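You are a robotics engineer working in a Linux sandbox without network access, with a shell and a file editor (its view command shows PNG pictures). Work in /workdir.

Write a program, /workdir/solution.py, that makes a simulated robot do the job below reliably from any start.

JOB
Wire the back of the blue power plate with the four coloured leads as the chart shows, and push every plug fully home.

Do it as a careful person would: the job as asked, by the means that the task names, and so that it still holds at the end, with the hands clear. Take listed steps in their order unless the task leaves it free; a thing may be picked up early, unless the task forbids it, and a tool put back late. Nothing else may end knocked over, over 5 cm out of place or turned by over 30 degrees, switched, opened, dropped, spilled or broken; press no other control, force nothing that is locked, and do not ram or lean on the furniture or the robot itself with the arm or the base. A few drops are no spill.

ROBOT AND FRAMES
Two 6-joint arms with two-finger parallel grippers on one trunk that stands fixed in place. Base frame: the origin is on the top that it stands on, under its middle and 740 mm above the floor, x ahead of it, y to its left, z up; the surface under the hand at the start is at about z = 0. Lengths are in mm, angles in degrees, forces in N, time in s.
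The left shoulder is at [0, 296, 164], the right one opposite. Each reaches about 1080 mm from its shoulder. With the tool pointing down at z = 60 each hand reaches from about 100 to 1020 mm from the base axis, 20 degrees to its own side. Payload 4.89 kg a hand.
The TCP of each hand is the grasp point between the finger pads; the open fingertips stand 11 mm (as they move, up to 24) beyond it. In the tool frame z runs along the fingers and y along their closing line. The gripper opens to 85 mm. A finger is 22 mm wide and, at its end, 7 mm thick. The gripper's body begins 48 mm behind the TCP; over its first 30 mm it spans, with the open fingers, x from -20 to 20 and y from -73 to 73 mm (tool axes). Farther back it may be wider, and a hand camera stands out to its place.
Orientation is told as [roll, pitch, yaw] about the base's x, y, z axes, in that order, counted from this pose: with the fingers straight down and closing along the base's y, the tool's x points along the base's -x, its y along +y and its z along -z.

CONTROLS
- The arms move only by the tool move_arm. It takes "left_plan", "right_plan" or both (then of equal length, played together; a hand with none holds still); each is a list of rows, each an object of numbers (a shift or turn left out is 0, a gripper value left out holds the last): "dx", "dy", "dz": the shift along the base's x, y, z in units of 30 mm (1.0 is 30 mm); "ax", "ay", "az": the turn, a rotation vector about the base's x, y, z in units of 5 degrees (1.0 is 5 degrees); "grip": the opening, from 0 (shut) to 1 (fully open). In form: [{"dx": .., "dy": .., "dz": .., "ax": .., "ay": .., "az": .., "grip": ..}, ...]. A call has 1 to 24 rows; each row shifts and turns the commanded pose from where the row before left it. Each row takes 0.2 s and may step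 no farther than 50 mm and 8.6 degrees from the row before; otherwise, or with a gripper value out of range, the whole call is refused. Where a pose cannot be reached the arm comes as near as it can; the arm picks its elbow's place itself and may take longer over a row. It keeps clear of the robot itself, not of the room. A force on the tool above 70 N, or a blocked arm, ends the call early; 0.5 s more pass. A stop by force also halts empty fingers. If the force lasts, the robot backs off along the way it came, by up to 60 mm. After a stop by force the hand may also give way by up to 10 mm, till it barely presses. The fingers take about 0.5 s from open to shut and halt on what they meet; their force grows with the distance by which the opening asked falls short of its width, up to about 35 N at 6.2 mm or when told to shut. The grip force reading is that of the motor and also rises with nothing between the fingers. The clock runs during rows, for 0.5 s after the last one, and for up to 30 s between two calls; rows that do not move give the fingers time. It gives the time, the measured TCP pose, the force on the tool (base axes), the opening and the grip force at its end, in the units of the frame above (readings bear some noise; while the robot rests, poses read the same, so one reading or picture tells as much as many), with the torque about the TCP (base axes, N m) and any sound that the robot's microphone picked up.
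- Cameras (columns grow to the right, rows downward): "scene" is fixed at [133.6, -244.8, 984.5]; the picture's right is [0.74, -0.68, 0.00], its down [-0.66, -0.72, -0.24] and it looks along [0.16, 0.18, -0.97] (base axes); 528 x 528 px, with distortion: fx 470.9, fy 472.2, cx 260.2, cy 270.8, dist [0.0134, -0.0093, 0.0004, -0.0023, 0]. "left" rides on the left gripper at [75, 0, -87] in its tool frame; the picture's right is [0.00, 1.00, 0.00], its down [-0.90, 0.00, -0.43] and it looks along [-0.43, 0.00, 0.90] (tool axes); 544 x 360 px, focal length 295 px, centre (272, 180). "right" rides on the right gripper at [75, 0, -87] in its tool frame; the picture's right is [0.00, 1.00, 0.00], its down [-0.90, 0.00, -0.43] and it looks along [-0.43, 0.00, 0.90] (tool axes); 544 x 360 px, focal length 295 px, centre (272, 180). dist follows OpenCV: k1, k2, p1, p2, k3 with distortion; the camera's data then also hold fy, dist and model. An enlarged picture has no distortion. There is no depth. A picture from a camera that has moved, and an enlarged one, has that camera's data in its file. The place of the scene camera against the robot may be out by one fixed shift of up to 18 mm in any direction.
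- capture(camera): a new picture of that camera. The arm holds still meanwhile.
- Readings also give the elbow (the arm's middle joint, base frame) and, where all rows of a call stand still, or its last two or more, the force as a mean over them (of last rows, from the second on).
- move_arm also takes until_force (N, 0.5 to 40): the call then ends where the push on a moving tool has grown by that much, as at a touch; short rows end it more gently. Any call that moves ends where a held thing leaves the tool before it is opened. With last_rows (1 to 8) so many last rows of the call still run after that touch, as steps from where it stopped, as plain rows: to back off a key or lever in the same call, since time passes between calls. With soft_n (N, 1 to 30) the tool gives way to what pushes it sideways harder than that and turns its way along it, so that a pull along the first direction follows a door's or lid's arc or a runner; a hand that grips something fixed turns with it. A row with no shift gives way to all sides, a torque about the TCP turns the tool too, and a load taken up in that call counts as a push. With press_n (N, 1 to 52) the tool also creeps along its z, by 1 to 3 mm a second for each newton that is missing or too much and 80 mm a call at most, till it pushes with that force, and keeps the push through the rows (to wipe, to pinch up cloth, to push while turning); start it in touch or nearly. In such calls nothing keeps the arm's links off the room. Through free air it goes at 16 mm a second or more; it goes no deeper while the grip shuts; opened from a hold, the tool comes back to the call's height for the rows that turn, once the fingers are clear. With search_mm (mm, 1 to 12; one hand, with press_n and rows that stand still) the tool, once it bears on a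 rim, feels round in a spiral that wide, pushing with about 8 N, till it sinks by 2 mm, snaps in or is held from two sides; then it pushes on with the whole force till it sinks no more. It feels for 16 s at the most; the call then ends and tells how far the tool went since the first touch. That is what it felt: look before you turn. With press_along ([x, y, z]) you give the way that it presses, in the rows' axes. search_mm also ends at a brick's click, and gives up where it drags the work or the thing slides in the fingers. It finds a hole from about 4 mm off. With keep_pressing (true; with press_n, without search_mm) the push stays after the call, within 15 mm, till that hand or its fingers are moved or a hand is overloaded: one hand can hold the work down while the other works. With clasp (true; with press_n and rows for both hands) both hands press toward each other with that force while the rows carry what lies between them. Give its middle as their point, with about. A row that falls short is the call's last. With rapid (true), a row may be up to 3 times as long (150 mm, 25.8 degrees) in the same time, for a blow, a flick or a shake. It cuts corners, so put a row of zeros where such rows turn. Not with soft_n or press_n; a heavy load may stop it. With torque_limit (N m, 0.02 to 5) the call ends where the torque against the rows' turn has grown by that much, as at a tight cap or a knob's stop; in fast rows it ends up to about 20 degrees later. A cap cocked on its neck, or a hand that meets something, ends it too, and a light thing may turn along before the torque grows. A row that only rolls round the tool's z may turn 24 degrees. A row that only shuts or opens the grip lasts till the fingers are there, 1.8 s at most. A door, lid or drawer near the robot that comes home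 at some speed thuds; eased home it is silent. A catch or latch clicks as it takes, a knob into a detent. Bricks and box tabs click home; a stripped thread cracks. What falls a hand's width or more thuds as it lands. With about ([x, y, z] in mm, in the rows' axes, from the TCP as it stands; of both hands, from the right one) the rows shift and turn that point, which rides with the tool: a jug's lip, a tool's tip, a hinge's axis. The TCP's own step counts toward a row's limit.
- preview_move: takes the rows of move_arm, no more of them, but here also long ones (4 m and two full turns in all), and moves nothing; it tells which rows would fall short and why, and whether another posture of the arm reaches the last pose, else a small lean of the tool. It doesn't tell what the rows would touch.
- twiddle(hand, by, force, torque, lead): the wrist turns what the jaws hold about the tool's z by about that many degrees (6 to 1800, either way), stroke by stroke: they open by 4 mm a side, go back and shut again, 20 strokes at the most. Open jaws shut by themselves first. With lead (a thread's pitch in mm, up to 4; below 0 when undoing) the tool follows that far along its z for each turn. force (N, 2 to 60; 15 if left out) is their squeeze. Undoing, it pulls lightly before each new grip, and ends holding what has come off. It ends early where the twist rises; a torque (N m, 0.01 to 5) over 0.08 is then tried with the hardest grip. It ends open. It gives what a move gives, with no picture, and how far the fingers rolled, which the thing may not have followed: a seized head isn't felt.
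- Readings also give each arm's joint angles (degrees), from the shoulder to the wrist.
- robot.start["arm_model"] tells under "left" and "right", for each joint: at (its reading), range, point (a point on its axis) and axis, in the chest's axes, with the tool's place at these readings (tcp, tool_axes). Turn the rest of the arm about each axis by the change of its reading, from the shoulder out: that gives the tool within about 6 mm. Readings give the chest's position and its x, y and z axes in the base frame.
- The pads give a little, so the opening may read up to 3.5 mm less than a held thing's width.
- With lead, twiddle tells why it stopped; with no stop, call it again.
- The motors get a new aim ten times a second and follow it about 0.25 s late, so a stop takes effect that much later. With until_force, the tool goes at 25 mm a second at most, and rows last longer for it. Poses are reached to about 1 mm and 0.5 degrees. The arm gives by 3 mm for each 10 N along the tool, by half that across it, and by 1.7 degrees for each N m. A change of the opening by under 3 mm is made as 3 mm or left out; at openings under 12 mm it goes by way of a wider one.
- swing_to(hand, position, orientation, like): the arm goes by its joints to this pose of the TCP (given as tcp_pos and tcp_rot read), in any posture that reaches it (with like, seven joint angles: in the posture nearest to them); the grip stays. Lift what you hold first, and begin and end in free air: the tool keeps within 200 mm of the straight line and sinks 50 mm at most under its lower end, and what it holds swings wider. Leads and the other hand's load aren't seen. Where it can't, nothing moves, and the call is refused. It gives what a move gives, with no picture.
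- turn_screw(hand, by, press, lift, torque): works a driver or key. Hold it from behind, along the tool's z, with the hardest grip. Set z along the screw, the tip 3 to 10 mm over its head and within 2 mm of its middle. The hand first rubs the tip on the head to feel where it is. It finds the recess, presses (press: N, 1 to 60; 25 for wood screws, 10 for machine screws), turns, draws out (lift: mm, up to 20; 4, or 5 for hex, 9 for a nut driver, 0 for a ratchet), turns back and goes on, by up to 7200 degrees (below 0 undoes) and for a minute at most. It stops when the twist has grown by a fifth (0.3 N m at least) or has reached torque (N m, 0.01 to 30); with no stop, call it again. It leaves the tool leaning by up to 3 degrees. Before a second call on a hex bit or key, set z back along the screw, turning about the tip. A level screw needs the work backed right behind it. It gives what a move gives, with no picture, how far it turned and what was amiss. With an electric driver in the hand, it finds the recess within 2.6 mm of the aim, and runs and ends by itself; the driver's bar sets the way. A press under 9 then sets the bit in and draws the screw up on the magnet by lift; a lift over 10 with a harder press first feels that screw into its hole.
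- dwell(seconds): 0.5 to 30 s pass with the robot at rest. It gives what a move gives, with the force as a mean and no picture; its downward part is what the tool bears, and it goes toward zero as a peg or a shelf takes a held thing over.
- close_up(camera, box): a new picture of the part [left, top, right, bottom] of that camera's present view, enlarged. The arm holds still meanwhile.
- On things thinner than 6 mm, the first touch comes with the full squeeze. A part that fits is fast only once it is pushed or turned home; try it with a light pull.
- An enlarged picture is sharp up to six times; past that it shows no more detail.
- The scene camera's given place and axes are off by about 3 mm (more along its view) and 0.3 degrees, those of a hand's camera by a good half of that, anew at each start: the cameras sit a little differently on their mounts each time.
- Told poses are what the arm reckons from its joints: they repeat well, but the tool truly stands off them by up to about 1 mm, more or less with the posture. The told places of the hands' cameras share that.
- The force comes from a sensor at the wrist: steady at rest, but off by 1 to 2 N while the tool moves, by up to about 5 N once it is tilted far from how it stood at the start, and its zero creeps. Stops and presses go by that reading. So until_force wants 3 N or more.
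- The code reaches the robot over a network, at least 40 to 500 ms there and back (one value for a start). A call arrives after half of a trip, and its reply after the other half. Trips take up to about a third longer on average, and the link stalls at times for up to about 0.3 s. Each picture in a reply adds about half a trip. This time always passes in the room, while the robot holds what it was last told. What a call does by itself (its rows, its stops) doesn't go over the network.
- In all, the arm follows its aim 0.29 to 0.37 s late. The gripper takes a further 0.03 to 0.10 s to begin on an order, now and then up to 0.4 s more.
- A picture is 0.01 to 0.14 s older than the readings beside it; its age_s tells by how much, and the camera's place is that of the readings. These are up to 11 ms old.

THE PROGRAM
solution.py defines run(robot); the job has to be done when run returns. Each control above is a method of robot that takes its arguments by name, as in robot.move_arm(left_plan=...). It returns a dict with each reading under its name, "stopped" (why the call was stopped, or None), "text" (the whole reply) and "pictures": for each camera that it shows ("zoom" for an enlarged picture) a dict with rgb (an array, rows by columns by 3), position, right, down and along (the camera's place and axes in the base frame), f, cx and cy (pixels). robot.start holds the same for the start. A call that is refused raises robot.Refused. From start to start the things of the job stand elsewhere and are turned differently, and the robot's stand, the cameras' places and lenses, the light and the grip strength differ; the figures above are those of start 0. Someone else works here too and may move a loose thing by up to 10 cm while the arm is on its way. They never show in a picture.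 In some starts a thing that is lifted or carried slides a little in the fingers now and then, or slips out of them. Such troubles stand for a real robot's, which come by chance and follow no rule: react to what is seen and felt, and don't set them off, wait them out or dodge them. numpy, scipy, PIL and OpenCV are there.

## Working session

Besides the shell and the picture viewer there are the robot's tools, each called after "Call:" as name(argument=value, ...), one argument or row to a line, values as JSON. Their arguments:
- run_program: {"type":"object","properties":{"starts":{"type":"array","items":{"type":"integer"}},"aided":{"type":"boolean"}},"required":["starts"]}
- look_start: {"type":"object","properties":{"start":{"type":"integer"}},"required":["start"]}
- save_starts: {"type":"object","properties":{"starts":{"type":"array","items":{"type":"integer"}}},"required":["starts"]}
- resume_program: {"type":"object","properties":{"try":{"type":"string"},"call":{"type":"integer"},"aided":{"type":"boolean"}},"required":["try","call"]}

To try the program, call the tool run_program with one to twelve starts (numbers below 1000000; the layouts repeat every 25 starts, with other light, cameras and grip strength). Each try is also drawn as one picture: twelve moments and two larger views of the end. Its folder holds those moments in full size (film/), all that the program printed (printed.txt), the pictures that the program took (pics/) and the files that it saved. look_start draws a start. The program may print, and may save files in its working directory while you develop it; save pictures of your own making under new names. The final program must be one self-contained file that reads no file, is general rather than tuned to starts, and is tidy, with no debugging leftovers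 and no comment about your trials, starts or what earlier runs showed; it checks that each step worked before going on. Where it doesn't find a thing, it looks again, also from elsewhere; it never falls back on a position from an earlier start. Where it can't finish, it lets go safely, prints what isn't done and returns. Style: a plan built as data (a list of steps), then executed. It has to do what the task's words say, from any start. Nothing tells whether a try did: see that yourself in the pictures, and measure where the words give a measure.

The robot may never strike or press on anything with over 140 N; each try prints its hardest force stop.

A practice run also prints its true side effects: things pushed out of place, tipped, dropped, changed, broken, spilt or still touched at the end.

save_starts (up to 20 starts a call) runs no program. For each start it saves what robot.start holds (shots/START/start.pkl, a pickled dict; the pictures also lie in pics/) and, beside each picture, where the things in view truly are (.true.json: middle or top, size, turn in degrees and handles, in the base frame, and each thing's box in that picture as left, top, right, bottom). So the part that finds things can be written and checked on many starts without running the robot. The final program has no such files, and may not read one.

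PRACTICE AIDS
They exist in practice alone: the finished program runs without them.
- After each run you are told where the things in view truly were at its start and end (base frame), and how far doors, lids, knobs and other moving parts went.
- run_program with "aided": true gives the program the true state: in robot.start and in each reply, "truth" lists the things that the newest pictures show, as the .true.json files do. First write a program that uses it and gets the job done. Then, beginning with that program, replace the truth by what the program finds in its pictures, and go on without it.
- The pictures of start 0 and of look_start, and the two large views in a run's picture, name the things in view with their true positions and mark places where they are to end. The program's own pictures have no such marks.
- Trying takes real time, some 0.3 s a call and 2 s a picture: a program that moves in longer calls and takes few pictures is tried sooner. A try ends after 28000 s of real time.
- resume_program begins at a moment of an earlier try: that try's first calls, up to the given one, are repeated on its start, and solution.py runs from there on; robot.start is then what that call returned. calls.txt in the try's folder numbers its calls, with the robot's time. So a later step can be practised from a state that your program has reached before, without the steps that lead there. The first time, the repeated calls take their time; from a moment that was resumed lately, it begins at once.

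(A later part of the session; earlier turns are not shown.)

```bash
cd /workdir/dev; cat m85_bench.py m80_rig.py
```

```text
# ---------------------------------------------------------------- knowing the bench

# The wiring chart: each lead with its two terminals.
WIRING = {"yellow": ("switch OUT", "socket L"), "black": ("inlet N", "socket N"),
          "red": ("inlet L", "switch IN"), "green": ("inlet E", "socket E")}
SLACK = 150.0               # how much longer a lead is than the way between its terminals
HANGING = 110.0             # how high the low end of a lead is carried


def lead_length(colour):
    return distance(*(TERMINALS[name] for name in WIRING[colour])) + SLACK


class Bench:
    """What is known of the bench, and the looks that find it out."""

    def __init__(self, robot):
        self.rig = Rig(robot)
        self.room, self.hands = self.rig.room, self.rig.hands
        self.plate = self.chart = None
        self.fixtures = []          # boxes around the plate and the wooden blocks
        self.seated = {}            # terminal: the pose of the plug in it
        self.spots = {}             # colour: places that may hold a loose plug, the likeliest first
        self.mistaken = []          # (colour, place) where a closer look showed no plug
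        self.cords = {colour: np.zeros((0, 3)) for colour in WIRING}

    def free_terminals(self, colour):
        return [name for name in WIRING[colour] if name not in self.seated]

    def anchor(self, colour):
        """The pose of a lead's plug that is in a terminal, or None."""
        return next((self.seated[name] for name in WIRING[colour] if name in self.seated), None)

    def locate_plate(self):
        shot = self.rig.robot.start["pictures"]["scene"]
        guess = blue_middle(View(shot["rgb"], camera_of(shot), shot["f"], (shot["cx"], shot["cy"])))
        for point in ([] if guess is None else [guess]) + [np.array([350.0, y, 0]) for y in (0, -300, 300, -600)]:
            view = self.rig.look(self.hands, point, 420, lambda ray, yaw: angle_between(ray, -UP) / 10 + abs(yaw) / 60)
            self.plate = None if view is None else find_plate(view)
            if self.plate is not None:
                behind = apply(inverse(self.plate), self.room.cells)[..., 1]
                self.room.ground = np.clip((behind - 110) * CHART_SLOPE, LOW, TALL)
                right = self.hands[1]
                self.room.set_rest(right, np.clip(bearing(self.plate[:3, 3] - right.arm.base) - 130, -150, -80))
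                return
        raise Setback("the plate is not in sight")

    def calibrate_hand(self, hand):
        views = []

        def cost(ray, yaw):
            return abs(angle_between(ray, -UP) - (28 if views else 0)) / 12 + sum(
                max(0, 90 - abs(wrap(yaw - bearing(view.camera[:, 1])))) / 20
                + max(0, 30 - angle_between(ray, view.camera[:3, 2])) / 10 for view in views)

        for _ in range(4):
            views += filter(None, [self.rig.look([hand], apply(self.plate, SOCKET_TOP * UP), 260, cost, 230)])
        hand.trim, plate = calibrate(views, self.plate)
        hand.cast = bench_cast(views, plate)
        if hand is self.hands[1]:
            hand.offset = pose(apply(self.plate, SOCKET_TOP * UP) - apply(plate, SOCKET_TOP * UP))
            hand.aim = hand.offset @ hand.aim
        else:
            self.plate = plate
        note("hand", hand.name, "plate", plate[:3, 3], bearing(plate[:, 0]), "offset", hand.offset[:3, 3], "cast", hand.cast)  #D

    def overview(self):
        def cost(ray, yaw):
            return angle_between(ray, -UP) / 8 + abs(wrap(2 * (yaw - bearing(self.plate[:, 1])))) / 80

        points = [apply(self.plate, (u, v, 0)) for u, v in ((230, 90), (230, -80), (0, -80), (-230, -80), (-230, 90), (0, 90))]
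        views = list(filter(None, [self.rig.look(self.hands, point, 420, cost) for point in points]))
        if len(views) < 3:
            raise Setback("the bench cannot be viewed")
        return views

    def map_bench(self):
        views = self.overview()
        self.chart = find_chart(views, self.plate)
        self.fixtures = [(self.plate, *box) for box in PLATE_BOXES] + [(find_block(views, self.plate, end), *BLOCK) for end in (-1, 1)]
        self.room.set_bench(bench_heights(self.room.cells, views, self.plate, self.chart), self.fixtures)
        dump("bench", (self.plate, self.chart, self.room.bench.astype(np.float16)))  #D

    def mind_plugs(self, but=None):
        """Keep the hands clear of all plugs but the one at this place."""
        boxes = [(frame, *box) for frame in self.seated.values() for box in PLUG_BOXES]
        boxes += [(pose(spot), (-10, -10, 0), (10, 10, 6))
                  for colour, spots in self.spots.items() for spot in spots[:len(self.free_terminals(colour))]]
        self.room.set_things([box for box in boxes if but is None or distance(box[0][:3, 3], but) > 12])

    def doubt(self, colour, spot):
        """How unlikely it is that a patch of this colour at this place is a plug."""
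        reach = distance(spot, self.plate[:3, 3])
        return (0.3 * sum(name == colour and distance(spot, place) < 15 for name, place in self.mistaken)
                + 0.4 * (self.room.height(spot, self.room.bench) > (spot[2] + 4 if reach < 280 else 20))
                + 0.5 * ramp(reach, 340, 500) + 0.2 * ramp(spot[2] - self.room.height(spot, self.room.bench), 20, 50))

    def survey(self):
        views = self.overview()
        self.note_cords(views, self.plate[:3, 3], np.inf)
        for colour, terminals in WIRING.items():
            anchors = [self.seated[name][:3, 3] for name in terminals if name in self.seated]
            spots = [(share - self.doubt(colour, spot), spot)
                     for spot, share in plug_spots(without_lookalikes(views, colour, self.plate, self.chart), colour)
                     if all(distance(spot, frame[:3, 3]) > 16 for frame in self.seated.values())
                     and all(distance(spot, anchor) < lead_length(colour) + 30 for anchor in anchors)]
            spots.sort(key=lambda option: -option[0])
            self.spots[colour] = [spot for share, spot in spots if share > 0.25 and len(anchors) < 2]
            note("spots", colour, [(*np.round(apply(inverse(self.plate), p)).astype(int).tolist(), round(float(s), 2)) for s, p in spots if s > 0.2][:6])  #D
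        self.mind_plugs()

    def note_cords(self, views, point, radius):
        """Bring the known cord points up to date around a point."""
        for colour, known in self.cords.items():
            seen = cord_points(without_lookalikes(views, colour, self.plate, self.chart), colour, self.plate)
            stale = (np.linalg.norm((known - point)[:, :2], axis=1) < radius) | (cdist(known, seen).min(axis=1, initial=99) < 4)
            self.cords[colour] = np.vstack([known[~stale], seen])

    def cords_of(self, colours, clear_of=()):
        """The known points on these leads, but for those on the plugs with these poses."""
        points = np.vstack([self.cords[colour] for colour in colours])
        for frame in clear_of:
            local = apply(inverse(frame), points)
            points = points[np.any(np.abs(local - (0, 2.5, 0)) > BODY + (2, 4.5, 1), axis=1) & (gap_to_segment(local, 0 * PIN_TIP, PIN_TIP) > 2.5)]
        return points

    def other_cords(self, colour):
        return self.cords_of([other for other in WIRING if other != colour], self.seated.values())

    def look_for_plug(self, colour, spot, width):
        """The best fit of a loose plug in new pictures of this width around a place, or None; and the pictures."""
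        views = self.rig.look_around(self.hands, spot, 240, width)
        plain = without_lookalikes(views, colour, self.plate, self.chart)
        for view, frame in itertools.product(plain, self.seated.values()):
            view.hide(apply(frame, box_corners(*PLUG_BOXES[0])))
        plug = fit_plug(views, colour, spot, plain) if len(views) > 1 else None
        trace_plug("examine", plug, views, self.plate)  #D
        loose = plug and all(distance(plug.position, frame[:3, 3]) > 11 for frame in self.seated.values())
        return plug if loose else None, views

    def examine(self, colour, spot):
        """The plug at about this place, from a close look and if in doubt a closer one; None if there is none."""
        plug, views = self.look_for_plug(colour, spot, 160)
        if len(views) > 1:
            self.note_cords(views, spot, 80)
        if plug and 0.42 < plug.score < 0.65:
            plug = max(filter(None, [plug, self.look_for_plug(colour, plug.position, 75)[0]]), key=lambda fit: fit.score)
        if plug and plug.score > 0.7:
            self.room.set_bench(self.room.without_patch(plug.position), self.fixtures)
            self.mind_plugs()
        return plug if plug and plug.score > 0.55 else None

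    def loose_plugs(self, colour):
        """The loose plugs of a lead that are in sight."""
        plugs, count = [], len(self.free_terminals(colour))
        for spot in self.spots[colour][:count + 2]:
            if len(plugs) < count and all(distance(spot, plug.position) > 14 for plug in plugs):
                plug = self.examine(colour, spot)
                if plug is None:
                    self.mistaken.append((colour, spot))
                elif all(distance(plug.position, other.position) > 8 for other in plugs):
                    plugs.append(plug)
        self.spots[colour] = [plug.position for plug in plugs]
        return plugs

    def inspect_plate(self):
        """See where the cords run over the plate, and forget those plugs that have left their terminals."""
        middle = apply(self.plate, SOCKET_TOP * UP)
        views = self.rig.look_around(self.hands, middle, 320, 250)
        if len(views) < 2:
            raise Setback("the plate cannot be viewed")
        self.note_cords(views, middle, 135)
        self.forget_bare(views)

    def forget_bare(self, views):
        for name in list(self.seated):
            if any(terminal_pixel(view, self.plate, TERMINALS[name], 2) is not None for view in views):
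                note("LOST", name)  #D
                del self.seated[name]

    def looks_home(self, colour, terminal):
        """Whether a close look shows a plug down on its terminal. Also notes which way it has swivelled."""
        middle = self.seated[terminal][:3, 3]
        views = self.rig.look_around(self.hands, middle, 240, 80)
        self.forget_bare(views)
        if len(views) < 2 or terminal not in self.seated:
            raise Setback("the plug is not to be seen in its terminal")
        plug = max((track_plug(views, colour, seat_frame(self.plate, terminal, angle), (0.03, 30.0)) for angle in range(0, 360, 30)),
                   key=lambda fit: fit.score)
        trace_plug("seated", plug, views, self.plate, self.seated[terminal])  #D
        if plug.score > 0.5:
            self.seated[terminal] = seat_frame(self.plate, terminal, bearing((inverse(self.plate) @ plug.frame)[:, 1]))
        self.note_cords(views, middle, 40)
        return plug.position[2] < middle[2] + 0.8


# ---------------------------------------------------------------- travelling and looking

class Rig:
    """The robot as a whole: one hand travels and looks while the other rests or holds still."""

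    def __init__(self, robot):
        readings = dict(robot.start)
        self.robot, self.hands = robot, [Hand(robot, name, readings) for name in HANDS]
        self.hands[0].partner, self.hands[1].partner = self.hands[::-1]
        self.room = Room(self.hands)

    def clear_start(self):
        for hand in self.hands:
            high = raised(hand.aim, 420)
            hand.follow([high, high] + joint_path(hand.arm, high, self.room.rests[hand]), 1.5)

    def resting(self, hand):
        return distance(hand.aim, self.room.rests[hand]) < 8

    def drive(self, hand, target, opening, tries=3):
        path = next(filter(hand.can_reach, itertools.islice(self.room.routes(hand, hand.aim, target, opening), tries)), None)
        if path is None: note("NO ROUTE", hand.name, hand.aim[:3, 3], target[:3, 3])  #D
        return path is not None and hand.follow(with_pauses(hand.aim, path), 2.0, opening)

    def make_room(self, hand):
        """Send a hand's partner to rest, unless it is meant to stand where it is. Returns whether that worked."""
        place = self.room.stances[hand.partner].tcp
        with self.room.standing(hand, hand.aim, hand.opening):
            return distance(hand.partner.aim, place) < 8 or any(self.drive(hand.partner, place, OPEN, 30) for _ in range(2))

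    def travel(self, hand, target, opening=OPEN):
        """Bring an empty hand to a pose. Returns whether it got there."""
        return self.make_room(hand) and self.drive(hand, target, opening)

    def viewpoints(self, hands, point, span, cost):
        """Clear poses that aim a camera at a point, the handiest first. cost(ray, yaw) rates each outlook."""
        def surcharge(hand, tcp):
            price = self.room.strain(hand, tcp, OPEN) / 3
            return price if price < np.inf and self.room.in_sight(hand, hand.arm.joints(tcp), (tcp @ hand.mount)[:3, 3], point) else np.inf

        options = []
        rays = [turn(tilt * heading(a)) @ -UP for tilt, step in ((0, 360), (14, 60), (28, 30), (42, 30), (55, 20))
                for a in range(0, 360, step)]
        for ray, yaw in itertools.product(rays, range(-180, 180, 30)):
            price = cost(ray, yaw)
            for hand, stretch in itertools.product(hands if price < 12 else (), (1, 1.35, 1.8)):
                tcp = pose(point - span * stretch * ray, axes_from(ray, heading(yaw + 90))) @ inverse(hand.mount)
                joints = hand.arm.joints(tcp)
                if joints is not None and tcp[2, 3] > 125:
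                    options.append((price + 4 * (stretch - 1) + distance(joints, hand.joints) / 200 + 1.5 * self.resting(hand), hand, tcp))
        return by_price(options, surcharge)

    def look(self, hands, point, span, cost, width=None):
        """A picture of a point from about this far away, by whichever of these hands is best placed; or None."""
        for _, hand, tcp in itertools.islice(self.viewpoints(hands, point, span, cost), 8):
            if self.travel(hand, tcp):
                return self.picture(hand, None if width is None else point, width)
        return None

    def picture(self, hand, point=None, width=None):
        """A view from where a hand stands, with the robot's own parts marked as hiding what is behind them."""
        view = hand.picture(point, width)
        for *middle, radius in self.room.body(hand, hand.joints):
            view.hide(middle + 1.25 * radius * BALL)
        for low, high in hand_boxes(round(hand.partner.opening)):
            view.hide(apply(hand.partner.tcp, box_corners(low, high)))
        return view

    def look_around(self, hands, point, span, width, views=(), blocked=lambda ray: 0):
        """Bring these pictures of a point up to three, from above and from different sides."""
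        views, blocked = list(views), functools.cache(blocked)

        def cost(ray, _):
            rays = [unit(point - view.camera[:3, 3]) for view in views]
            price = abs(angle_between(ray, -UP) - (28 if rays else 0)) / 10 + blocked(tuple(ray))
            price += sum(max(0, 26 - angle_between(ray, other)) / 2 for other in rays)
            return price + (25 * max(0, 0.18 - abs(np.linalg.det([ray, *rays]))) if len(rays) == 2 else 0)

        for _ in range(3 - len(views)):
            views += filter(None, [self.look(hands, point, span, cost, width)])
        return views


def with_pauses(start, path):
    """The path with a halt at each sharp corner, so that the arm does not cut it."""
    result = []
    for before, here, after in zip([start] + path, path, path[1:] + path[-1:]):
        inward, outward = here[:3, 3] - before[:3, 3], after[:3, 3] - here[:3, 3]
        sharp = here is not after and np.linalg.norm(inward) > 5 and angle_between(inward, outward) > 40
        result += [here] * (1 + sharp)
    return result
```

```bash
cd /workdir/dev; cat m5_hand.py
```

```text
# ---------------------------------------------------------------- hands

OPEN = 85.0
FIELD_CORNER, FIELD_SIZE = (-105, -125, -175), (260, 251, 240)      # a box that holds the whole hand, in its tool frame


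class Setback(Exception):
    """A step did not work out."""


def finger_reach(opening):
    """How far the fingertips stand beyond the TCP."""
    return 24.0 - 57.0 + np.sqrt(57.0 ** 2 - (opening / 2 - 5.6) ** 2)


def finger_boxes(opening):
    """Boxes around the finger on the tool's +y side, from the pad back to the palm."""
    tip, gap = finger_reach(opening), opening / 2
    return np.array([[(-11, gap, tip - 38), (11, gap + 7.3, tip)],
                     [(-8, gap + 6, tip - 40), (8, gap + 13.5, tip - 6)],
                     [(-14, gap - 2, tip - 50), (14, gap + 26, tip - 37)],
                     [(-15, gap - 2, tip - 64), (15, gap + 38, tip - 47)],
                     [(-19, min(gap, 12), -90), (19, 62, -39 if opening < 45 else -46)],
                     [(-19, min(gap, 12), -90), (19, 74, -52)]])


@functools.cache
def hand_boxes(opening):
    """Boxes around the whole hand in the tool frame, with room to spare that grows away from the fingertips."""
    finger = finger_boxes(opening) + np.multiply.outer((0.8, 1.2, 3, 3, 4, 4), [[-1], [1]])
    behind = [[(-64, -23, -135), (-30, 23, -73)], [(-40, -40, -130), (40, 40, -75)],
              [(35, -29, -132), (80, 29, -79)], [(80, -29, -125), (114, 29, -68)]]
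    return np.vstack([finger, np.sort(finger * [1, -1, 1], axis=1), behind])


@functools.cache
def hand_skin(opening):
    return np.vstack([box_skin(low, high, 8 if high[2] > -30 else 12) for low, high in hand_boxes(opening)])


@functools.cache
def hand_field(opening):
    """The gap to the hand, up to 40 mm, at each mm of a box in its tool frame."""
    field = np.full(FIELD_SIZE, 40, np.int8)
    for box in hand_boxes(opening):
        x, y, z = (np.clip(np.maximum(low - np.arange(size), np.arange(size) - high), -40, 40).round().astype(np.int8)
                   for low, high, size in zip(*(box - FIELD_CORNER), FIELD_SIZE))
        np.minimum(field, np.maximum.outer(np.maximum.outer(x, y), z), out=field)
    return field


def gap_to_hand(tcp, opening, points):
    """How close these points come to a hand at this pose."""
    cells = np.rint(apply(inverse(tcp), points) - FIELD_CORNER).astype(int)
    return float(hand_field(round(opening)).take(np.ravel_multi_index(cells.T, FIELD_SIZE, mode="clip")).min())


def depths_in_hand(tcp, opening, points):
    """How deep each point lies in or between the fingers at this pose, and how far back from their tips."""
    x, y, z = apply(inverse(tcp), points).T
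    back = finger_reach(opening) - z
    return np.min([back, np.interp(back, (37, 47, 95, 100), (11, 19, 20, 42)) - np.abs(x),
                   opening / 2 + np.interp(back, (0, 6, 36, 38, 75), (7, 13, 14, 27, 63)) - np.abs(y)], axis=0), back


def cord_price(tcp, opening, cords):
    """A price for the cord points that lie against or between the fingers at this pose."""
    depth, back = depths_in_hand(tcp, opening, cords)
    return float(ramp(depth, -2.5, 3) @ np.interp(back, (10, 35), (0.4, 0.7)))


class Hand:
    """One arm with its gripper and camera. All hands share one dict of the latest readings."""

    def __init__(self, robot, name, readings):
        self.robot, self.name, self.readings = robot, name, readings
        self.arm = Arm(readings["arm_model"][name], np.array(readings["chest position"]))
        self.offset = np.eye(4)         # takes the poses that this arm tells into the frame that both share
        self.trim = np.eye(4)           # how the camera truly sits on its mount
        self.cast = np.zeros(2)
        self.partner = None
        self.aim = self.tcp
        self.lens = readings["pictures"][name]
        self.mount = inverse(self.tcp) @ camera_of(self.lens)

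    @property
    def tcp(self):
        axes = Rotation.from_euler("xyz", self.readings[self.name + "_tcp_rot"], degrees=True).as_matrix()
        return self.offset @ pose(self.readings[self.name + "_tcp_pos"], axes @ TOOL_DOWN)

    @property
    def joints(self):
        return np.delete(self.readings[self.name + "_joint angles"], 2)

    @property
    def opening(self):
        return self.readings[self.name + "_opening"]

    @property
    def holding(self):
        return self.opening > 0.5

    def rows(self, poses):
        return [dict(zip(("dx", "dy", "dz", "ax", "ay", "az"),
                         map(float, np.concatenate([(end[:3, 3] - start[:3, 3]) / 30, turn_between(start, end) / 5]))))
                for start, end in zip([self.aim] + poses, poses)]

    def send(self, rows, **options):
        reply = self.robot.move_arm(**{self.name + "_plan": rows}, **options)
        self.readings.update(reply)
        trace_move(self, rows, options, reply)  #D
        return reply

    def follow(self, path, pace=1.0, opening=None, **options):
        """Move through the poses of a path. Returns whether the hand got to its end."""
        steps = subdivide([self.aim] + path, 47 * pace, 8.2 * pace) + [path[-1]]
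        if pace > 1:
            options["rapid"] = True
        for first in range(0, len(steps), 24):
            poses = steps[first:first + 24]
            rows = self.rows(poses)
            if opening is not None:
                rows[0]["grip"] = opening / OPEN
            stopped = self.send(rows, **options)["stopped"]
            if stopped or distance(self.tcp[:3, 3], poses[-1][:3, 3]) > 6 * max(pace, 1):
                self.aim = self.tcp
                return False
            self.aim = poses[-1]
        return True

    def creep(self, target, force):
        """Move gently and exactly to a pose close by, unless the push on the tool grows by this force."""
        for _ in range(2):
            if not self.follow([target @ inverse(self.tcp) @ self.aim], 0.2, until_force=force):
                return False
            if distance(apply(self.tcp, 30 * UP), apply(target, 30 * UP)) < 0.6:
                break
        return True

    def press(self, force, **options):
        """Push straight down. Returns the robot's account of what it felt."""
        reply = self.send([{"dz": 0}] * 5, press_n=force, press_along=[0, 0, -1], **options)
        self.aim = self.tcp
        return reply["text"]

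    def can_reach(self, path):
        """Ask the robot itself whether the arm can go along a path."""
        picks = np.unique(np.linspace(len(path) - 1, 0, 24).round().astype(int))
        try:
            reply = self.robot.preview_move(**{self.name + "_plan": self.rows([path[k] for k in picks])})
        except self.robot.Refused:
            return False
        if "every row is in reach" not in reply["text"]: note("PREVIEW", reply["text"])  #D
        return "every row is in reach" in reply["text"]

    def grip(self, opening):
        self.send([{"grip": opening / OPEN}])
        return self.opening

    def picture(self, point=None, width=None):
        """A view from the hand's camera, enlarged to so many mm around a point if one is given."""
        if point is None:
            shot = self.robot.capture(camera=self.name)["pictures"][self.name]
        else:
            whole = View(self.lens["rgb"], self.tcp @ self.mount @ self.trim, self.lens["f"], (self.lens["cx"], self.lens["cy"]))
            size = np.array(whole.hidden.shape[::-1], float)
            half = size / 2 * np.clip(width * whole.scale(point) / size[1], 1 / 6, 1)
            middle = np.clip(whole.project(point), half, size - half)
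            box = [float(edge) for edge in (*(middle - half), *(middle + half))]
            shot = self.robot.close_up(camera=self.name, box=box)["pictures"]["zoom"]
        camera = self.offset @ camera_of(shot) @ self.trim
        view = View(shot["rgb"], camera, shot["f"], (shot["cx"] - 0.5, shot["cy"] - 0.5), self.cast)
        for (low, high), side in itertools.product(finger_boxes(self.opening), (-1, 1)):
            view.paint(view.hidden, apply(self.tcp, box_corners(low - 0.7, high + 0.7) * [1, side, 1]))
        trace_view(self, view, shot)  #D
        return view


# ---------------------------------------------------------------- keeping clear

TALL, LOW = 275.0, 85.0         # heights allowed for standing sheets and for other things on the bench
CRUISE = 150.0                  # the least height at which a hand goes from place to place
SIDE_LIMIT = 670.0              # the arms stay to the right of this y
REST_JOINTS = {"left": (-22, 8, 70, 78, 90, -22), "right": (-80, 8, 70, 78, 90, -50)}
TRUNK = np.array([(0, 0, 20, 52), (0, 0, 60, 52), (35, 0, 100, 38), (-60, 0, 100, 45)]
                 + [(14 - 0.21 * z, 0, z, 30) for z in range(120, 1000, 40)], float)


def arm_spheres(arm, joints):
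    """Spheres (x, y, z, radius) around an arm: its shoulder, its long links, its wrist and its hand."""
    tcp, (base, shoulder, elbow, forearm, wrist, knuckle, centre) = arm.links(joints)
    inward, link = unit(shoulder - base), unit(centre - knuckle)

    def tube(start, end, radius, count):
        return np.column_stack([start + np.outer(np.arange(count) / (count - 1), end - start), np.full(count, radius)])

    hand = np.array([(0, 0, 5, 25), (0, 35, -55, 38), (0, -35, -55, 38), (-10, 0, -105, 48), (79, 0, -100, 30)], float)
    hand[:, :3] = apply(tcp, hand[:, :3])
    return (np.vstack([tube(base - 130 * UP, base + 10 * UP, 68, 4), tube(base + 50 * inward, shoulder + 10 * inward, 64, 3)]),
            np.vstack([tube(shoulder, elbow, 52, 10)[2:], tube(elbow + 10 * inward, forearm, 62, 4), tube(forearm, wrist, 42, 10)[:-2]]),
            np.vstack([tube(forearm, wrist, 42, 10)[-2:], tube(wrist - 15 * inward, knuckle, 43, 5),
                       tube(knuckle - 15 * link, centre, 43, 4), tube(centre - 15 * tcp[:3, 2], centre + 100 * tcp[:3, 2], 43, 4)]),
            hand)


Stance = namedtuple("Stance", "tcp opening shoulder links wrist palm")


def stance(hand, tcp, opening):
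    return Stance(tcp, opening, *arm_spheres(hand.arm, hand.arm.joints(tcp)))


def sphere_gap(these, those):
    return (cdist(these[:, :3], those[:, :3]) - these[:, 3:] - those[:, 3]).min()


class Room:
    """The heights of the things on the bench, and the ways around them for the hand at work."""

    CELL, CORNER = 2.0, np.array([-400.0, -1300.0])

    def __init__(self, hands):
        self.cells = lattice(self.CORNER[0] + self.CELL * np.arange(750), self.CORNER[1] + self.CELL * np.arange(1100), [0])[:, :, 0]
        self.ground = np.where(self.cells[..., 0] > 380, TALL, LOW)
        self.bench = self.ground
        self.rests, self.stances = {}, {}
        for hand in hands:
            self.set_rest(hand, REST_JOINTS[hand.name][0])

    def set_rest(self, hand, swing):
        """Have a hand rest with its arm swung this far round."""
        self.rests[hand] = hand.arm.links((swing, *REST_JOINTS[hand.name][1:]))[0]
        self.stances[hand] = stance(hand, self.rests[hand], OPEN)

    @contextlib.contextmanager
    def standing(self, hand, tcp, opening):
        """Reckon with a hand at this pose, not at rest, while its partner moves."""
        before, self.stances[hand] = self.stances[hand], stance(hand, tcp, opening)
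        try:
            yield
        finally:
            self.stances[hand] = before

    def height(self, points, heights=None):
        index = np.rint((np.asarray(points)[..., :2] - self.CORNER) / self.CELL).astype(int)
        index = np.clip(index, 0, np.array(self.ground.shape) - 1)
        return (self.ground if heights is None else heights)[index[..., 0], index[..., 1]]

    def add_box(self, frame, low, high):
        corners = apply(frame, box_corners(low, high))
        outline = cv2.convexHull(np.rint(8 * (corners[:, 1::-1] - self.CORNER[::-1]) / self.CELL).astype(np.int32))
        inside = cv2.fillConvexPoly(np.zeros(self.ground.shape, np.uint8), outline, 1, shift=3) > 0
        self.ground[inside] = np.maximum(self.ground[inside], corners[:, 2].max())

    def set_bench(self, heights, boxes):
        """Set what stays where it is: a map of heights, and boxes on top of it."""
        self.bench = heights
        self.set_things(boxes)
        self.bench = self.ground

    def without_patch(self, point):
        """The map of what stays, less the small patch of it, if any, that covers this point."""
        patches = cv2.connectedComponents((self.bench > 0).astype(np.uint8))[1]
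        patch = patches == self.height(point, patches)
        return np.where(patch, 0, self.bench) if patch.sum() * self.CELL ** 2 < 7000 else self.bench

    def set_things(self, boxes):
        """Replace the loose things on the bench by these boxes."""
        self.ground = self.bench.copy()
        for box in boxes:
            self.add_box(*box)

    def margins(self, hand, joints, tcp, opening, berth):
        """By how much (mm or degrees) a posture keeps each of its limits. berth is the gap due to the other hand."""
        skin, limits, other = apply(tcp, hand_skin(round(opening))), hand.arm.limits, self.stances[hand.partner]
        yield min((joints - limits[:, 0]).min() - 6, (limits[:, 1] - joints).min() - 6,
                  joints[2] - 22, 155 - joints[2], 68 - abs(joints[4] - 90))
        yield max(-9.0, (skin[:, 2] - self.height(skin)).min())
        shoulder, links, wrist, palm = arm_spheres(hand.arm, joints)
        moving, whole = np.vstack([links, wrist]), np.vstack([links, wrist, palm])
        shell = (moving[:, None, :3] + (moving[:, None, 3:] + 20) * BALL).reshape(-1, 3)
        yield (shell[:, 2] - self.height(shell)).min()
        yield SIDE_LIMIT - max(shell[:, 1].max(), palm[:, 1].max() + 40)
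        yield min(sphere_gap(palm, np.vstack([shoulder, links])), sphere_gap(wrist, np.vstack([shoulder, links[:8]]))) - 10
        yield min(sphere_gap(palm, other.wrist), sphere_gap(wrist, np.vstack([other.wrist, other.palm]))) - 40
        yield gap_to_hand(other.tcp, other.opening, skin) - berth if sphere_gap(palm, other.palm) < 80 else 0
        yield min(sphere_gap(whole, TRUNK) - 25, sphere_gap(whole, np.vstack([other.shoulder, other.links])) - 60,
                  sphere_gap(links, np.vstack([other.wrist, other.palm])) - 60)

    def strain(self, hand, tcp, opening, berth=25):
        """A price for a pose that grows as the arm nears its limits; infinite if it cannot stand there clear of everything."""
        joints = hand.arm.joints(tcp)
        for margin in [-1] if joints is None else self.margins(hand, joints, tcp, opening, berth):
            if margin < 0:
                return np.inf
        return 2 * (ramp(joints[2], 138, 155) + ramp(joints[2], 45, 22) + ramp(abs(joints[4] - 90), 48, 68)
                    + ramp(abs(joints[5]), 145, 170) + ramp(abs(joints[3] - 90), 70, 130) + ramp(margin, 70, 0))

    def passable(self, hand, path, opening, berth=25):
        """Whether a path is clear. If it begins too close to something, it must not come any closer."""
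        last = hand.arm.joints(path[0])
        if last is None:
            return False
        least = [0 if margin >= 0 else margin - 0.5 for margin in self.margins(hand, last, path[0], opening, berth)]
        for step in subdivide(path, 22, 7):
            joints = hand.arm.joints(step)
            if joints is None or np.abs(joints - last).max() > 40:
                return False
            for k, margin in enumerate(self.margins(hand, joints, step, opening, berth)):
                if margin < least[k]:
                    return False
                least[k] = min(0, max(least[k], margin - 0.5))
            last = joints
        return True

    def body(self, hand, joints):
        """Spheres around the trunk and the arms, as far as they can block the view of a hand's camera."""
        other = self.stances[hand.partner]
        return np.vstack([TRUNK, other.shoulder, other.links, other.wrist, *arm_spheres(hand.arm, joints)[:3]])

    def in_sight(self, hand, joints, eye, point):
        spheres = self.body(hand, joints)
        line = point + np.outer(np.linspace(0.15, 1, 30), eye - point)
        return bool(np.all(gap_to_segment(spheres[:, :3], eye, point) > spheres[:, 3] + 18) and np.all(line[:, 2] > self.height(line)))

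    def exits(self, hand, tcp, opening):
        """Clear ways from a pose up to where the hand is over all cords."""
        for back, part, level in itertools.product((0, 70), (0, 1, 0.5), (CRUISE, 260, 380, 125)):
            out = tcp @ pose(-back * UP)
            high = raised(out, level)
            way = [tcp, out, raised(out, min(110, out[2, 3] + 50)), blend(high, upright(high), part)]
            if self.passable(hand, way, opening):
                yield way

    def swing(self, hand, start, end, opening):
        """The poses on a clear way over all cords with the joints turning evenly; empty if there is none."""
        path = joint_path(hand.arm, start, end)
        return path if path and min(tcp[2, 3] for tcp in path) > 120 and self.passable(hand, [start] + path, opening) else []

    def routes(self, hand, start, end, opening):
        """Clear paths between two poses: first direct ones, then ways that are grown from both ends till two meet."""
        exits = [self.exits(hand, tcp, opening) for tcp in (start, end)]
        trees, dice = ([], []), np.random.default_rng(0)
        for side in (0, 1) * 200:
            way = next(exits[side], None)
            if way is None and trees[side]:
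                way = trees[side][dice.integers(len(trees[side]))]
                tcp = hand.arm.links(hand.arm.joints(way[-1]) + dice.normal(0, (18, 10, 10, 20, 20, 30)))[0]
                leg = self.swing(hand, way[-1], shifted(tcp, 90 * UP), opening)
                way = way + leg if leg else None
            if way is not None:
                trees[side].append(way)
                for other in sorted(trees[1 - side], key=lambda other: distance(*map(hand.arm.joints, (way[-1], other[-1]))))[:2]:
                    leg = self.swing(hand, way[-1], other[-1], opening)
                    if leg:
                        yield without_repeats((way + leg + other[::-1])[::-1 if side else 1])
                        break


def joint_path(arm, start, end):
    """Poses from one pose to another with the joints turning evenly; empty if one is out of reach."""
    first, last = arm.joints(start), arm.joints(end)
    if first is None or last is None:
        return []
    count = 1 + int(np.abs(last - first).max() / 14)
    return [arm.links(first + (last - first) * (k + 1) / count)[0] for k in range(count)]


def without_repeats(path):
    return [end for start, end in zip(path, path[1:]) if not np.allclose(start, end, atol=1e-3)] or path[-1:]
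```

```bash
cd /workdir/dev; cat m81_plan.py; cat dev_trace.py; cat load.py; cat t13.py
```

```text
# ---------------------------------------------------------------- ways to hold and carry a lead
# One hand, the giver, pinches a plug's pin, or the cord beside it, and holds the plug out.
# The other, the taker, grips the plug from behind by its broad faces and puts it into its terminal.

Grip = namedtuple("Grip", "price tool")                         # tool: the tool's pose in the plug's frame
Pinch = namedtuple("Pinch", "price hand tcp opening")
Stretch = namedtuple("Stretch", "price line shifts depth spared")   # a pin or piece of cord to pinch, and points not to touch
Meeting = namedtuple("Meeting", "price grip frame spin path")   # the plug's pose and spin there, and the giver's way
Seat = namedtuple("Seat", "price terminal frame yaw spin")      # the plug's pose, the taker's yaw and the spin due
CORD_WIDTH, PLUG_WIDTH = 4.0, 2 * BODY[2]
GRIP_OPENING, RELEASE_OPENING = 23.0, 19.0
HANDOVER_MOMENTS = ([(CORD_WIDTH, 0, GRIP_OPENING, back) for back in (0, 15, 35)]       # each hand's opening and way back
                    + [(RELEASE_OPENING, back, PLUG_WIDTH, 0) for back in (0, 20, 45)])
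PINCH_SETTINGS = ((22.0, 0, 0), (14.0, 0, 0.8), (14.0, 2.5, 1.5), (14.0, -2.5, 1.5))     # opening, shift aside, price
STANDOFF = 50.0             # how far the fingers come and go along their own length
HOVER = 26.0                # how far over its seat a plug is checked before it goes in
SKIM = 11.3                 # how far over its seat a plug's pin just clears the terminal
REMEDIES = ["unwind", "sweep out", "unwind", "sweep across", "sweep out"]       # for a cord under a plug, in this order
PUSH_SHIFTS = [(0, (0, 0, 0)), (1.5, (9, 0, 0)), (1.5, (-9, 0, 0)), (2, (0, 5, 0)), (2, (0, -5, 0))]       # price, fingers off centre
PLUG_BOXES = [(-BODY - 1, BODY + 1), ((BOOT_X - 3, 7, -3.5), (BOOT_X + 3, 15, 3.5))]
PLUG_CORE = box_skin(1.5 - BODY, BODY - 1.5, 4)
PIN_LINE = np.outer(np.linspace(11, 18, 8), (1, 0, 0))


def list_grips():
    grips = []
    for slant, edge, side in itertools.product(range(-30, 61, 15), (5, 8, 11), (-1, 1)):
        along, across = heading(slant), heading(slant + 90)
        tip = np.array([3.5, edge, 0]) - 11 * np.abs(across)
        grips.append(Grip((slant / 35) ** 2 + (11 - edge) / 10,
                          pose(tip - finger_reach(PLUG_WIDTH) * along, axes_from(along, side * across))))
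    return grips


GRIPS = list_grips()


def fitting_grips(held):
    """The grips that keep clear of a giver who holds the plug at this pose (in its tool frame), the best first."""
    def tightness(tool):
        gap = np.inf
        for giver, back, taker, behind in HANDOVER_MOMENTS:
            gap = min(gap, gap_to_hand(inverse(held @ tool @ pose(-behind * UP)) @ pose(-back * UP), giver, hand_skin(round(taker))))
            if gap < 1:
                return np.inf
        return 2 * ramp(gap, 5, 1)

    known = []
    for price, tool in by_price(GRIPS, tightness):
        if not any(np.allclose(tool[:3, :3], axes) for axes in known):
            known.append(tool[:3, :3])
            yield Grip(price, tool)


def pinch_poses(room, stretch):
    """Ways (price, tool pose, opening) to put the fingertips around a stretch, with the tool's x along it."""
    middle, along = stretch.line.mean(axis=0), unit(stretch.line[-1] - stretch.line[0])
    square = axes_from(along, -UP + 1e-6)[:, ::-1] * [1, -1, 1]
    for roll, pitch, skew in itertools.product(range(-180, 180, 15), range(-60, 61, 15), (0, -15, 15)):
        axes = square @ turn([roll, 0, 0]) @ turn([0, pitch, 0]) @ turn(skew * UP)
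        price = stretch.price + 6 * (1 + axes[2, 2]) + (pitch / 40) ** 2 + abs(skew) / 15
        for (opening, aside, extra), shift in itertools.product(PINCH_SETTINGS, stretch.shifts if axes[2, 2] < -0.6 else ()):
            tip = middle + axes @ (shift, aside, stretch.depth)
            tips = tip + lattice((-11, 0, 11), (-opening / 2 - 7, 0, opening / 2 + 7), [0]).reshape(-1, 3) @ axes.T
            tip = tip + axes[:, 2] * max(0, (room.height(tips) - tips[:, 2]).max()) / axes[2, 2]
            x, y, z = ((stretch.line - tip) @ axes).T
            hold = ramp(-z, 0.5, 4) @ (np.abs(x) < 11)
            if hold > 1.5 and np.abs(y).max() < opening / 2 - 3:
                yield price + extra + 4 * ramp(hold, 5.5, 1.5), pose(tip - finger_reach(opening) * axes[:, 2], axes), opening


def cord_stretch(price, line, others):
    bend = gap_to_segment(line, line[0], line[-1]).max()
    return Stretch(price + bend / 2, line, (0,), 8, others[cdist(others, line).min(axis=1) > 5])


def list_pinches(room, hands, stretches, cost, plug=None):
    """The best clear pinch of one of these stretches for each hand and side of its camera.

    cost(tcp, opening) rates what else is in the way. If a plug is given, the other hand should be able to get at it.
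    """
    def surcharge(hand, tcp, opening, spared):
        price = cord_price(tcp, opening, spared) + cost(tcp, opening)
        for place in (shifted(tcp, 1.5 * UP), tcp @ pose(-STANDOFF * UP)):
            price = price + room.strain(hand, place, opening) / 2 if price < 12 else np.inf
        if price < np.inf:
            skin = apply(shifted(tcp, 1.5 * UP), hand_skin(round(opening)))
            price += min(2, sum(np.any(skin[:, 2] < room.height(skin + 2 * heading(a))) for a in range(0, 360, 90)))
            if plug is not None:
                price += min(next(fitting_grips(once_pinched(inverse(tcp) @ plug.frame)), Grip(5, None)).price, 5)
        return price

    ways, pinches = [(*way, stretch.spared) for stretch in stretches for way in pinch_poses(room, stretch)], []
    for hand, flip in itertools.product(hands, (0, 180)):
        flipped = pose(axes=turn(flip * UP))
        options = [(price + (flip == 0), hand, tcp @ flipped, *rest) for price, tcp, *rest in ways]
        pinches += [Pinch(*best[:4]) for best in itertools.islice(by_price(options, surcharge, 0.3), 1)]
    return pinches


def leaning(hand, point, lean, yaw):
    """Tool axes for a hand whose fingers lean away from its arm's base, toward a point."""
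    return turn(lean * unit(np.cross(point - hand.arm.base, UP))) @ turn(yaw * UP) @ TOOL_DOWN


def held_by_pin(held):
    return bool(np.all(np.abs(apply(held, PIN_LINE[-2]) - 12 * UP) < (11, 4, 12)))


def once_pinched(held):
    """How a plug at this pose in the tool frame sits once the fingers have shut: a pin comes to lie flat between them."""
    if not held_by_pin(held):
        return held
    middle = apply(held, PIN_LINE.mean(axis=0))
    return shifted(turned_about(held, middle, turn_onto(held[:3, 0], held[:3, 0] * [1, 0, 1])), middle * [0, -1, 0])


def seat_frame(plate, terminal, angle):
    """The pose of a plug that is home in a terminal, with its boot at this angle to the plate's length."""
    return plate @ pose(TERMINALS[terminal] + BODY[0] * UP, np.column_stack([-UP, heading(angle), heading(angle - 90)]))


def crowding(terminal, angle, taken):
    """A price for a cord that leaves a terminal at this angle to the plate's length, toward others and above all free ones."""
    hole = TERMINALS[terminal]
    return sum(ramp(gap_to_segment(other, hole, hole + 55 * heading(angle)), 30, 8) * (2 if name in taken else 5)
               for name, other in TERMINALS.items() if name != terminal)


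def list_seats(plate, terminal, taken):
    """The poses for a plug in a terminal, each with a price that is low where the cord leads away from the others."""
    return [(crowding(terminal, angle, taken) + 2 * (1 - heading(angle)[1] * cord_side(terminal)), seat_frame(plate, terminal, angle))
            for angle in range(0, 360, 15)]


def cord_side(terminal):
    """On which side of the plate the slack of a terminal's lead is to lie."""
    return -1 if TERMINALS[terminal][1] < 0 else 1


def spin_of(frame):
    """How far a plug is turned about its cord, if that bends down from the boot and hangs."""
    return bearing(turn_onto(frame[:3, 1], -UP) @ frame[:3, 0])


def spin_in_hand(tcp, frame):
    return spin_of(upright(tcp) @ inverse(tcp) @ frame)


def easy_spin(frame, anchor):
    """The spin, whole turns included, with which a plug at this pose least twists the cord to a plug at that pose."""
    spin = bearing(anchor[:, 1])
    for angle in (bearing(frame[:, 3] - anchor[:, 3]), bearing(-frame[:, 1]), spin_of(frame)):
        spin = nearest_turn(angle, spin)
    return spin


def turning_price(seat, yaw, spin):
    """The price for a hand at this yaw to turn a plug with this spin to a seat. A twisted cord curls under its plugs."""
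    twist = 0 if seat.spin is None else spin + seat.yaw - yaw - seat.spin
    return abs(seat.yaw - yaw) / 150 + min(8, max(0, abs(twist) - 130) / 12)


def meeting_turns(start, taker):
    """Turns (price, rotation) that bring a giver at this pose and a taker at that pose to share the lean between them."""
    between = np.degrees(Rotation.from_matrix(turn_onto(start[:3, 2], taker[:3, 2])).as_rotvec())
    for share, sway, swing in itertools.product((0.5, 0.35, 0.65), (0, -0.35, 0.35), range(-180, 180, 20)):
        down = turn(share * between) @ start[:3, 2] + sway * unit(between)
        yield 3 * abs(share - 0.5) + 2 * abs(sway) + abs(swing) / 150, turn(swing * UP) @ turn_onto(down, -UP)


def carry_path(room, hand, start, end, width, detours=((),)):
    """A low, clear path for a hand with a lead, by way of the first of the detours that works; or None."""
    shortest = wrap(bearing(upright(end)[:, 0]) - bearing(upright(start)[:, 0]))
    for swing, detour, level, part in itertools.product((shortest, shortest - np.copysign(360, shortest)), detours,
                                                        (CRUISE, 125, 190), (0, 1)):
        rise, sink = ([tcp, raised(tcp, min(level, max(tcp[2, 3] + 25, 115))), raised(blend(tcp, upright(tcp), part), level)]
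                      for tcp in (start, end))
        stops = np.array([rise[2][:3, 3], *([x, y, max(z, level)] for x, y, z in detour), sink[2][:3, 3]])
        run = np.cumsum(np.append(0, np.linalg.norm(np.diff(stops, axis=0), axis=1) + 1))
        unswung = pose(axes=turn(-swing * UP)) @ sink[2]
        across = [pose([np.interp(at, run / run[-1], stops[:, k]) for k in range(3)],
                       turn(swing * at * UP) @ blend(rise[2], unswung, at)[:3, :3])
                  for at in np.unique(np.append(run[1:] / run[-1], (0.2, 0.4, 0.6, 0.8)))]
        path = rise[:2] + across + sink[::-1]
        if room.passable(hand, path, width):
            return without_repeats(path)
    return None

import pickle as _pickle, time as _time
np.set_printoptions(precision=2, suppress=True, linewidth=220)
_state = {"n": 0, "calls": 0, "clock": 0.0, "t0": _time.time(), "views": []}
def note(*a):
    with open("log.txt", "a") as f:
        print("%6.1f c%d w%d" % (_state["clock"], _state["calls"], _time.time() - _state["t0"]), *[round(float(x), 2) if isinstance(x, (float, np.floating)) else x for x in a], file=f)
def trace_move(hand, rows, options, reply):
    _state["calls"] += 1; _state["clock"] = reply["clock"]; h = hand.name
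    extra = [l for l in reply["text"].split("\n") if not l.startswith(("left_", "right_", "chest", "clock", "stops so far")) and "joints allow" not in l]
    note("   mv", h[0], len(rows), {k: v for k, v in options.items() if k != "rapid"} or "", reply[h + "_tcp_pos"], reply[h + "_tcp_rot"], "F", reply[h + "_ft_force"], reply[h + "_ft_torque"], "o", reply[h + "_opening"], *extra)
def trace_view(hand, view, shot):
    _state["calls"] += 1; view.id = _state["n"]; _state["n"] += 1
    note("   view", view.id, hand.name, view.camera[:3, 3], view.camera[:3, 2], round(view.focal))
    _state["views"].append((view, hand.name, hand.tcp, hand.opening, hand.trim.copy(), _state.get("truth")))
    flush_views(1)
def trace_plug(title, plug, views, plate, ref=None, tcp=None):
    _state.setdefault("plugs", []).append((title, [v.id for v in views], plug and plug.colour, None if plug is None else plug.frame, plug and plug.shown)); dump("plugs", _state["plugs"])
    if plug is None: return note(title, [v.id for v in views], None)
    f = inverse(plate) @ plug.frame
    more = [] if ref is None else ["d", (plug.position - ref[:3, 3]) @ (np.eye(3) if tcp is None else tcp[:3, :3]), turn_between(ref, plug.frame) @ (np.eye(3) if tcp is None else tcp[:3, :3])]
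    note(title, [v.id for v in views], plug.colour, plug.score, np.array(list(plug.shown.values())), *(more or ["at", f[:3, 3].round(1), "pin", f[:3, 0], "boot", f[:3, 1]]))
def trace_under(views, seat, plug, found):
    _state.setdefault("unders", []).append(([v.id for v in views], seat, plug)); dump("unders", _state["unders"])
    note("under", [v.id for v in views], found[1], found[0], found[2])
def trace_choice(choice, plate):
    plug, k, m = choice
    if plug is None: return note("choice", k.hand.name, "p%.1f" % k.price, apply(inverse(plate), k.tcp[:3, 3]).round()[:2], "TUG0 t%d o%d" % (angle_between(k.tcp[:3, 2], -UP), k.opening), "LAY")
    h = inverse(k.tcp) @ plug.frame
    note("choice", k.hand.name, "p%.1f" % k.price, apply(inverse(plate), plug.position).round()[:2], "%s%d t%d o%d" % ("PIN" if held_by_pin(h) else "cord", h[0, 3], angle_between(k.tcp[:3, 2], -UP), k.opening),
         *(["m%.1f" % m.price, apply(inverse(plate), m.frame[:3, 3]).round()[:2], "s%d" % round(bearing(m.grip.tool[:, 2]))] if m else ["LAY"]))
def _snapshot(job):
    d = {k: v for k, v in job.__dict__.items() if k not in ("rig", "room", "hands", "attempts", "calibrated")}
    return dict(job=d, hands=[(h.offset, h.trim, h.cast, h.aim, h.mount, {k: v for k, v in h.lens.items()} if _state.get("full") else None) for h in job.hands], 
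                bench=cv2.imencode(".png", (job.room.bench * 10).astype(np.uint16))[1], model=job.hands[0].readings["arm_model"], readings={k: v for k, v in job.hands[0].readings.items() if k.startswith(("left_", "right_", "chest"))})
def trace_step(step):
    job = _state["job"]
    if step.title.startswith("push") and step.arguments[1] in job.confirmed: return
    if step.title.startswith("connect") and len(job.free_terminals(step.arguments[0])) + step.arguments[1] <= 2: return
    _state["last"] = _state["calls"]
    note("STEP", step.title); d = _snapshot(job); d["title"] = step.title; dump("state%d" % _state["calls"], d)
def restore(job, d):
    job.__dict__.update(d["job"]); job.room.set_rest(job.hands[1], np.clip(bearing(job.plate[:3, 3] - job.hands[1].arm.base) - 130, -150, -80)); job.room.bench = job.room.ground = cv2.imdecode(d["bench"], -1) / 10.0
    for h, v in zip(job.hands, d["hands"]):
        h.offset, h.trim, h.cast, h.aim, h.mount = v[:5]
def skip_step(job, step):
    d = _state.get("resume")
    if d is None: return False
    if d["title"] != step.title: return True
    restore(job, _state.pop("resume")); return False
def flush_views(keep=0):
    while len(_state["views"]) > keep:
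        view, name, tcp, opening, trim, truth = _state["views"].pop(0)
        _pickle.dump(dict(png=cv2.imencode(".png", view.rgb)[1], hidden=cv2.imencode(".png", view.hidden)[1], camera=view.camera, focal=view.focal, centre=view.centre, cast=view.cast, hand=name, tcp=tcp, opening=opening, trim=trim, truth=truth), open("v%03d.pkl" % view.id, "wb"))
def dump(name, data):
    _pickle.dump(data, open(name + ".pkl", "wb"))
class _Spy:
    def __init__(self, robot):
        self._r = robot; self.start = dict(robot.start)
        if "resume" in _state:
            lens = dict(rgb=np.zeros((360, 544, 3), np.uint8), f=295, cx=272, cy=180, position=[0, 0, 0], right=[1, 0, 0], down=[0, 1, 0], along=[0, 0, 1])
            self.start = {**_state["resume"]["readings"], **robot.start, "arm_model": _state["resume"]["model"], "pictures": {"left": lens, "right": lens}}
    def __getattr__(self, k):
        a = getattr(self._r, k)
        if k in ("capture", "close_up"):
            def f(**kw):
                o = a(**kw); _state["truth"] = o.get("truth"); return o
            return f
        if k == "preview_move": _state["calls"] += 1
        return a
_run = run
def run(robot):
    try:
        _run(_Spy(robot))
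    finally:
        flush_views(); note("cpu", _time.process_time())
import glob,pickle,time,sys,json
for _f in sorted(glob.glob('/workdir/dev/m[0-9]*_*.py')): exec(compile(open(_f).read(),_f,'exec'))
from tools import sheet,pic
np.set_printoptions(precision=2,suppress=True,linewidth=200)
def note(*a): print(*[round(float(x), 2) if isinstance(x, (float, np.floating)) else x for x in a])
def trace_move(*a): pass
def trace_view(*a): pass
def trace_plug(*a): pass
def dump(*a): pass
def trace_under(*a): pass
def rundir(r): return glob.glob('/workdir/runs/'+r)[0]
def getview(r,k):
    d=pickle.load(open(rundir(r)+'/v%03d.pkl'%k,'rb'))
    v=View(cv2.imdecode(d['png'],1),d['camera'],d['focal'],d['centre'],d['cast'],cv2.imdecode(d['hidden'],0)); v.d=d; v.id=k
    return v
def shown(v):
    im=v.rgb.copy(); im[v.hidden>0]=im[v.hidden>0]*0.7+np.array([0,0,70]); return im
def tcp_of(st,h): return pose(st[h+'_tcp_pos'],Rotation.from_euler('xyz',st[h+'_tcp_rot'],degrees=True).as_matrix()@TOOL_DOWN)
def oldview(f,cast=None):
    p,o=pic(f); st=o['st']; h=min(HANDS,key=lambda h:distance(st[h+'_tcp_pos'],p['position']))
    if cast is None: cast=np.median(chroma_of(p['rgb'][:220]).reshape(-1,2),0)-WOOD_CHROMA
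    v=View(p['rgb'],camera_of(p),p['f'],(p['cx']-.5,p['cy']-.5),cast)
    for (low, high), side in itertools.product(finger_boxes(st[h+'_opening']), (-1, 1)):
        v.paint(v.hidden, apply(tcp_of(st,h), box_corners(low - 0.7, high + 0.7) * [1, side, 1]))
    v.hand=h; v.o=o
    return v
def draw(view,plug,near=None,size=200,r=24):
    P=Patch(view,plug.colour if plug else 'red',plug.position if plug else near); im=P.view.rgb.copy()
    im[P.view.hidden>0]=im[P.view.hidden>0]*0.7+np.array([0,0,70])
    if plug:
        pts,n,names,off,cl=P.edges(plug.frame,0.4)
        for q,c in zip(P.view.project(pts),cl): cv2.circle(im,tuple(np.round(q).astype(int)),1,(0,255,255) if c>0.5 else (255,0,255),-1)
    k=int((36-r)*5); im=im[k:len(im)-k,k:len(im)-k]
    return cv2.resize(im,(size,size),interpolation=cv2.INTER_AREA)
_t=open('/workdir/dev/dev_trace.py').read()
for _n,_e in (('def trace_choice','def _snapshot'),('def restore','def skip_step')): exec(_t[_t.index(_n):_t.index(_e)])
def getjob(r,c):
    d=pickle.load(open(rundir(r)+'/state%s.pkl'%c,'rb'))
    class R: start={**pickle.load(open('/workdir/shots/0/start.pkl','rb')),**d['readings'],'arm_model':d['model']}
    J=Job(R); restore(J,d); return J
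import re
def job_at(r,c):
    """job with the hands where they stood after call c"""
    ks=[int(re.findall(r'state(\d+)',f)[0]) for f in glob.glob(rundir(r)+'/state*.pkl')]; J=getjob(r,max(k for k in ks if k<=c))
    for l in open(rundir(r)+'/log.txt'):
        m=re.match(r' *[\d.]+ c(\d+) w\d+ +mv (\w) \d+ (?:\{.*?\})? (\[.*?\]) (\[.*?\]) F.* o ([\d.]+)',l)
        if m and int(m[1])<=c:
            h=J.hands[m[2]=='r']; h.readings[h.name+'_tcp_pos']=eval(m[3]); h.readings[h.name+'_tcp_rot']=eval(m[4]); h.readings[h.name+'_opening']=float(m[5]); h.aim=h.tcp
            j=h.arm.joints(h.aim)
            if j is not None: h.readings[h.name+'_joint angles']=np.insert(j,2,0)
    J.mind_plugs(); return J
import os; os.environ['OMP_NUM_THREADS']=os.environ['OPENBLAS_NUM_THREADS']='1'
import load
from load import *
from multiprocessing import Pool
def cases(pat):
    for d in sorted(glob.glob('/workdir/runs/'+pat)):
        r=d.split('/')[-1]
        for l in open(d+'/log.txt'):
            m=re.match(r' *[\d.]+ c(\d+) w\d+ +(.*)',l)
            if not m: continue
            if m[2].startswith('STEP'): c=int(m[1]); ks=[]
            if m[2].startswith('examine') and 'None' not in m[2] and float(m[2].split('] ')[1].split()[1])>0.55: ks.append(int(re.findall(r'\d+',m[2])[0]))
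            if m[2].startswith('choice') and ks: yield r,c,ks
def work(a):
    cv2.setNumThreads(0); r,c,ks=a; out=[]; load.note=lambda *a: out.append(' '.join(map(str,a)))
    J=getjob(r,c); P=pickle.load(open(rundir(r)+'/plugs.pkl','rb')); plugs=[]
    for k in ks:
        title,ids,colour,frame,sh=[p for p in P if k in p[1]][0]
        plugs.append(Plug(colour,frame,sh)); J.note_cords([getview(r,i) for i in ids],frame[:3,3],80)
    J.spots[colour]=[p.position for p in plugs]
    t=time.time(); ch=J.choose_pinch(plugs); t1=time.time()
    if ch:
        load.trace_choice(ch,J.plate); p,k,m=ch; J.spots[colour]=[]; J.mind_plugs()
        if m:
            d=J.plan_delivery(k.hand.partner,m.frame@m.grip.tool,m.grip,colour,m.spin)
            out.append('NONE' if d is None else '%s %d p%.1f'%(d[0].terminal,round(bearing((inverse(J.plate)@d[0].frame)[:,1])),d[0].price))
    return '%s/%d %s%d '%(r.split('start')[1],c,colour[0],3-len(J.free_terminals(colour)))+re.sub(r' +',' ',' '.join(out).replace('. ',' ').replace('.]',']').replace('[ ','[').replace('choice ',''))+' %.0f+%.0fs'%(t1-t,time.time()-t1)
if __name__=='__main__':
    C=[c for a in sys.argv[1:] for c in cases(a.split(':')[0]) if ':' not in a or str(c[1]) in a.split(':')[1].split(',')]
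    with Pool(min(len(C),os.cpu_count())) as p:
        for o in p.imap(work,C): print(o,flush=True)
```

```bash
cd /workdir/dev; python3 lg.py 022_start142 0 130 | cut -c1-220; ls /workdir/runs/022_start142/state*.pkl | head -5
```

```text
022_start142 
c33 MAP THE BENCH: 
c51 YELLOW1: ex24:0.76(270,-138,7) ex27:0.72(255,-205,7) !c105 the fingers cannot get at the lead 
c105 YELLOW1:
/workdir/runs/022_start142/state0.pkl
/workdir/runs/022_start142/state1023.pkl
/workdir/runs/022_start142/state105.pkl
/workdir/runs/022_start142/state1077.pkl
/workdir/runs/022_start142/state1131.pkl
```

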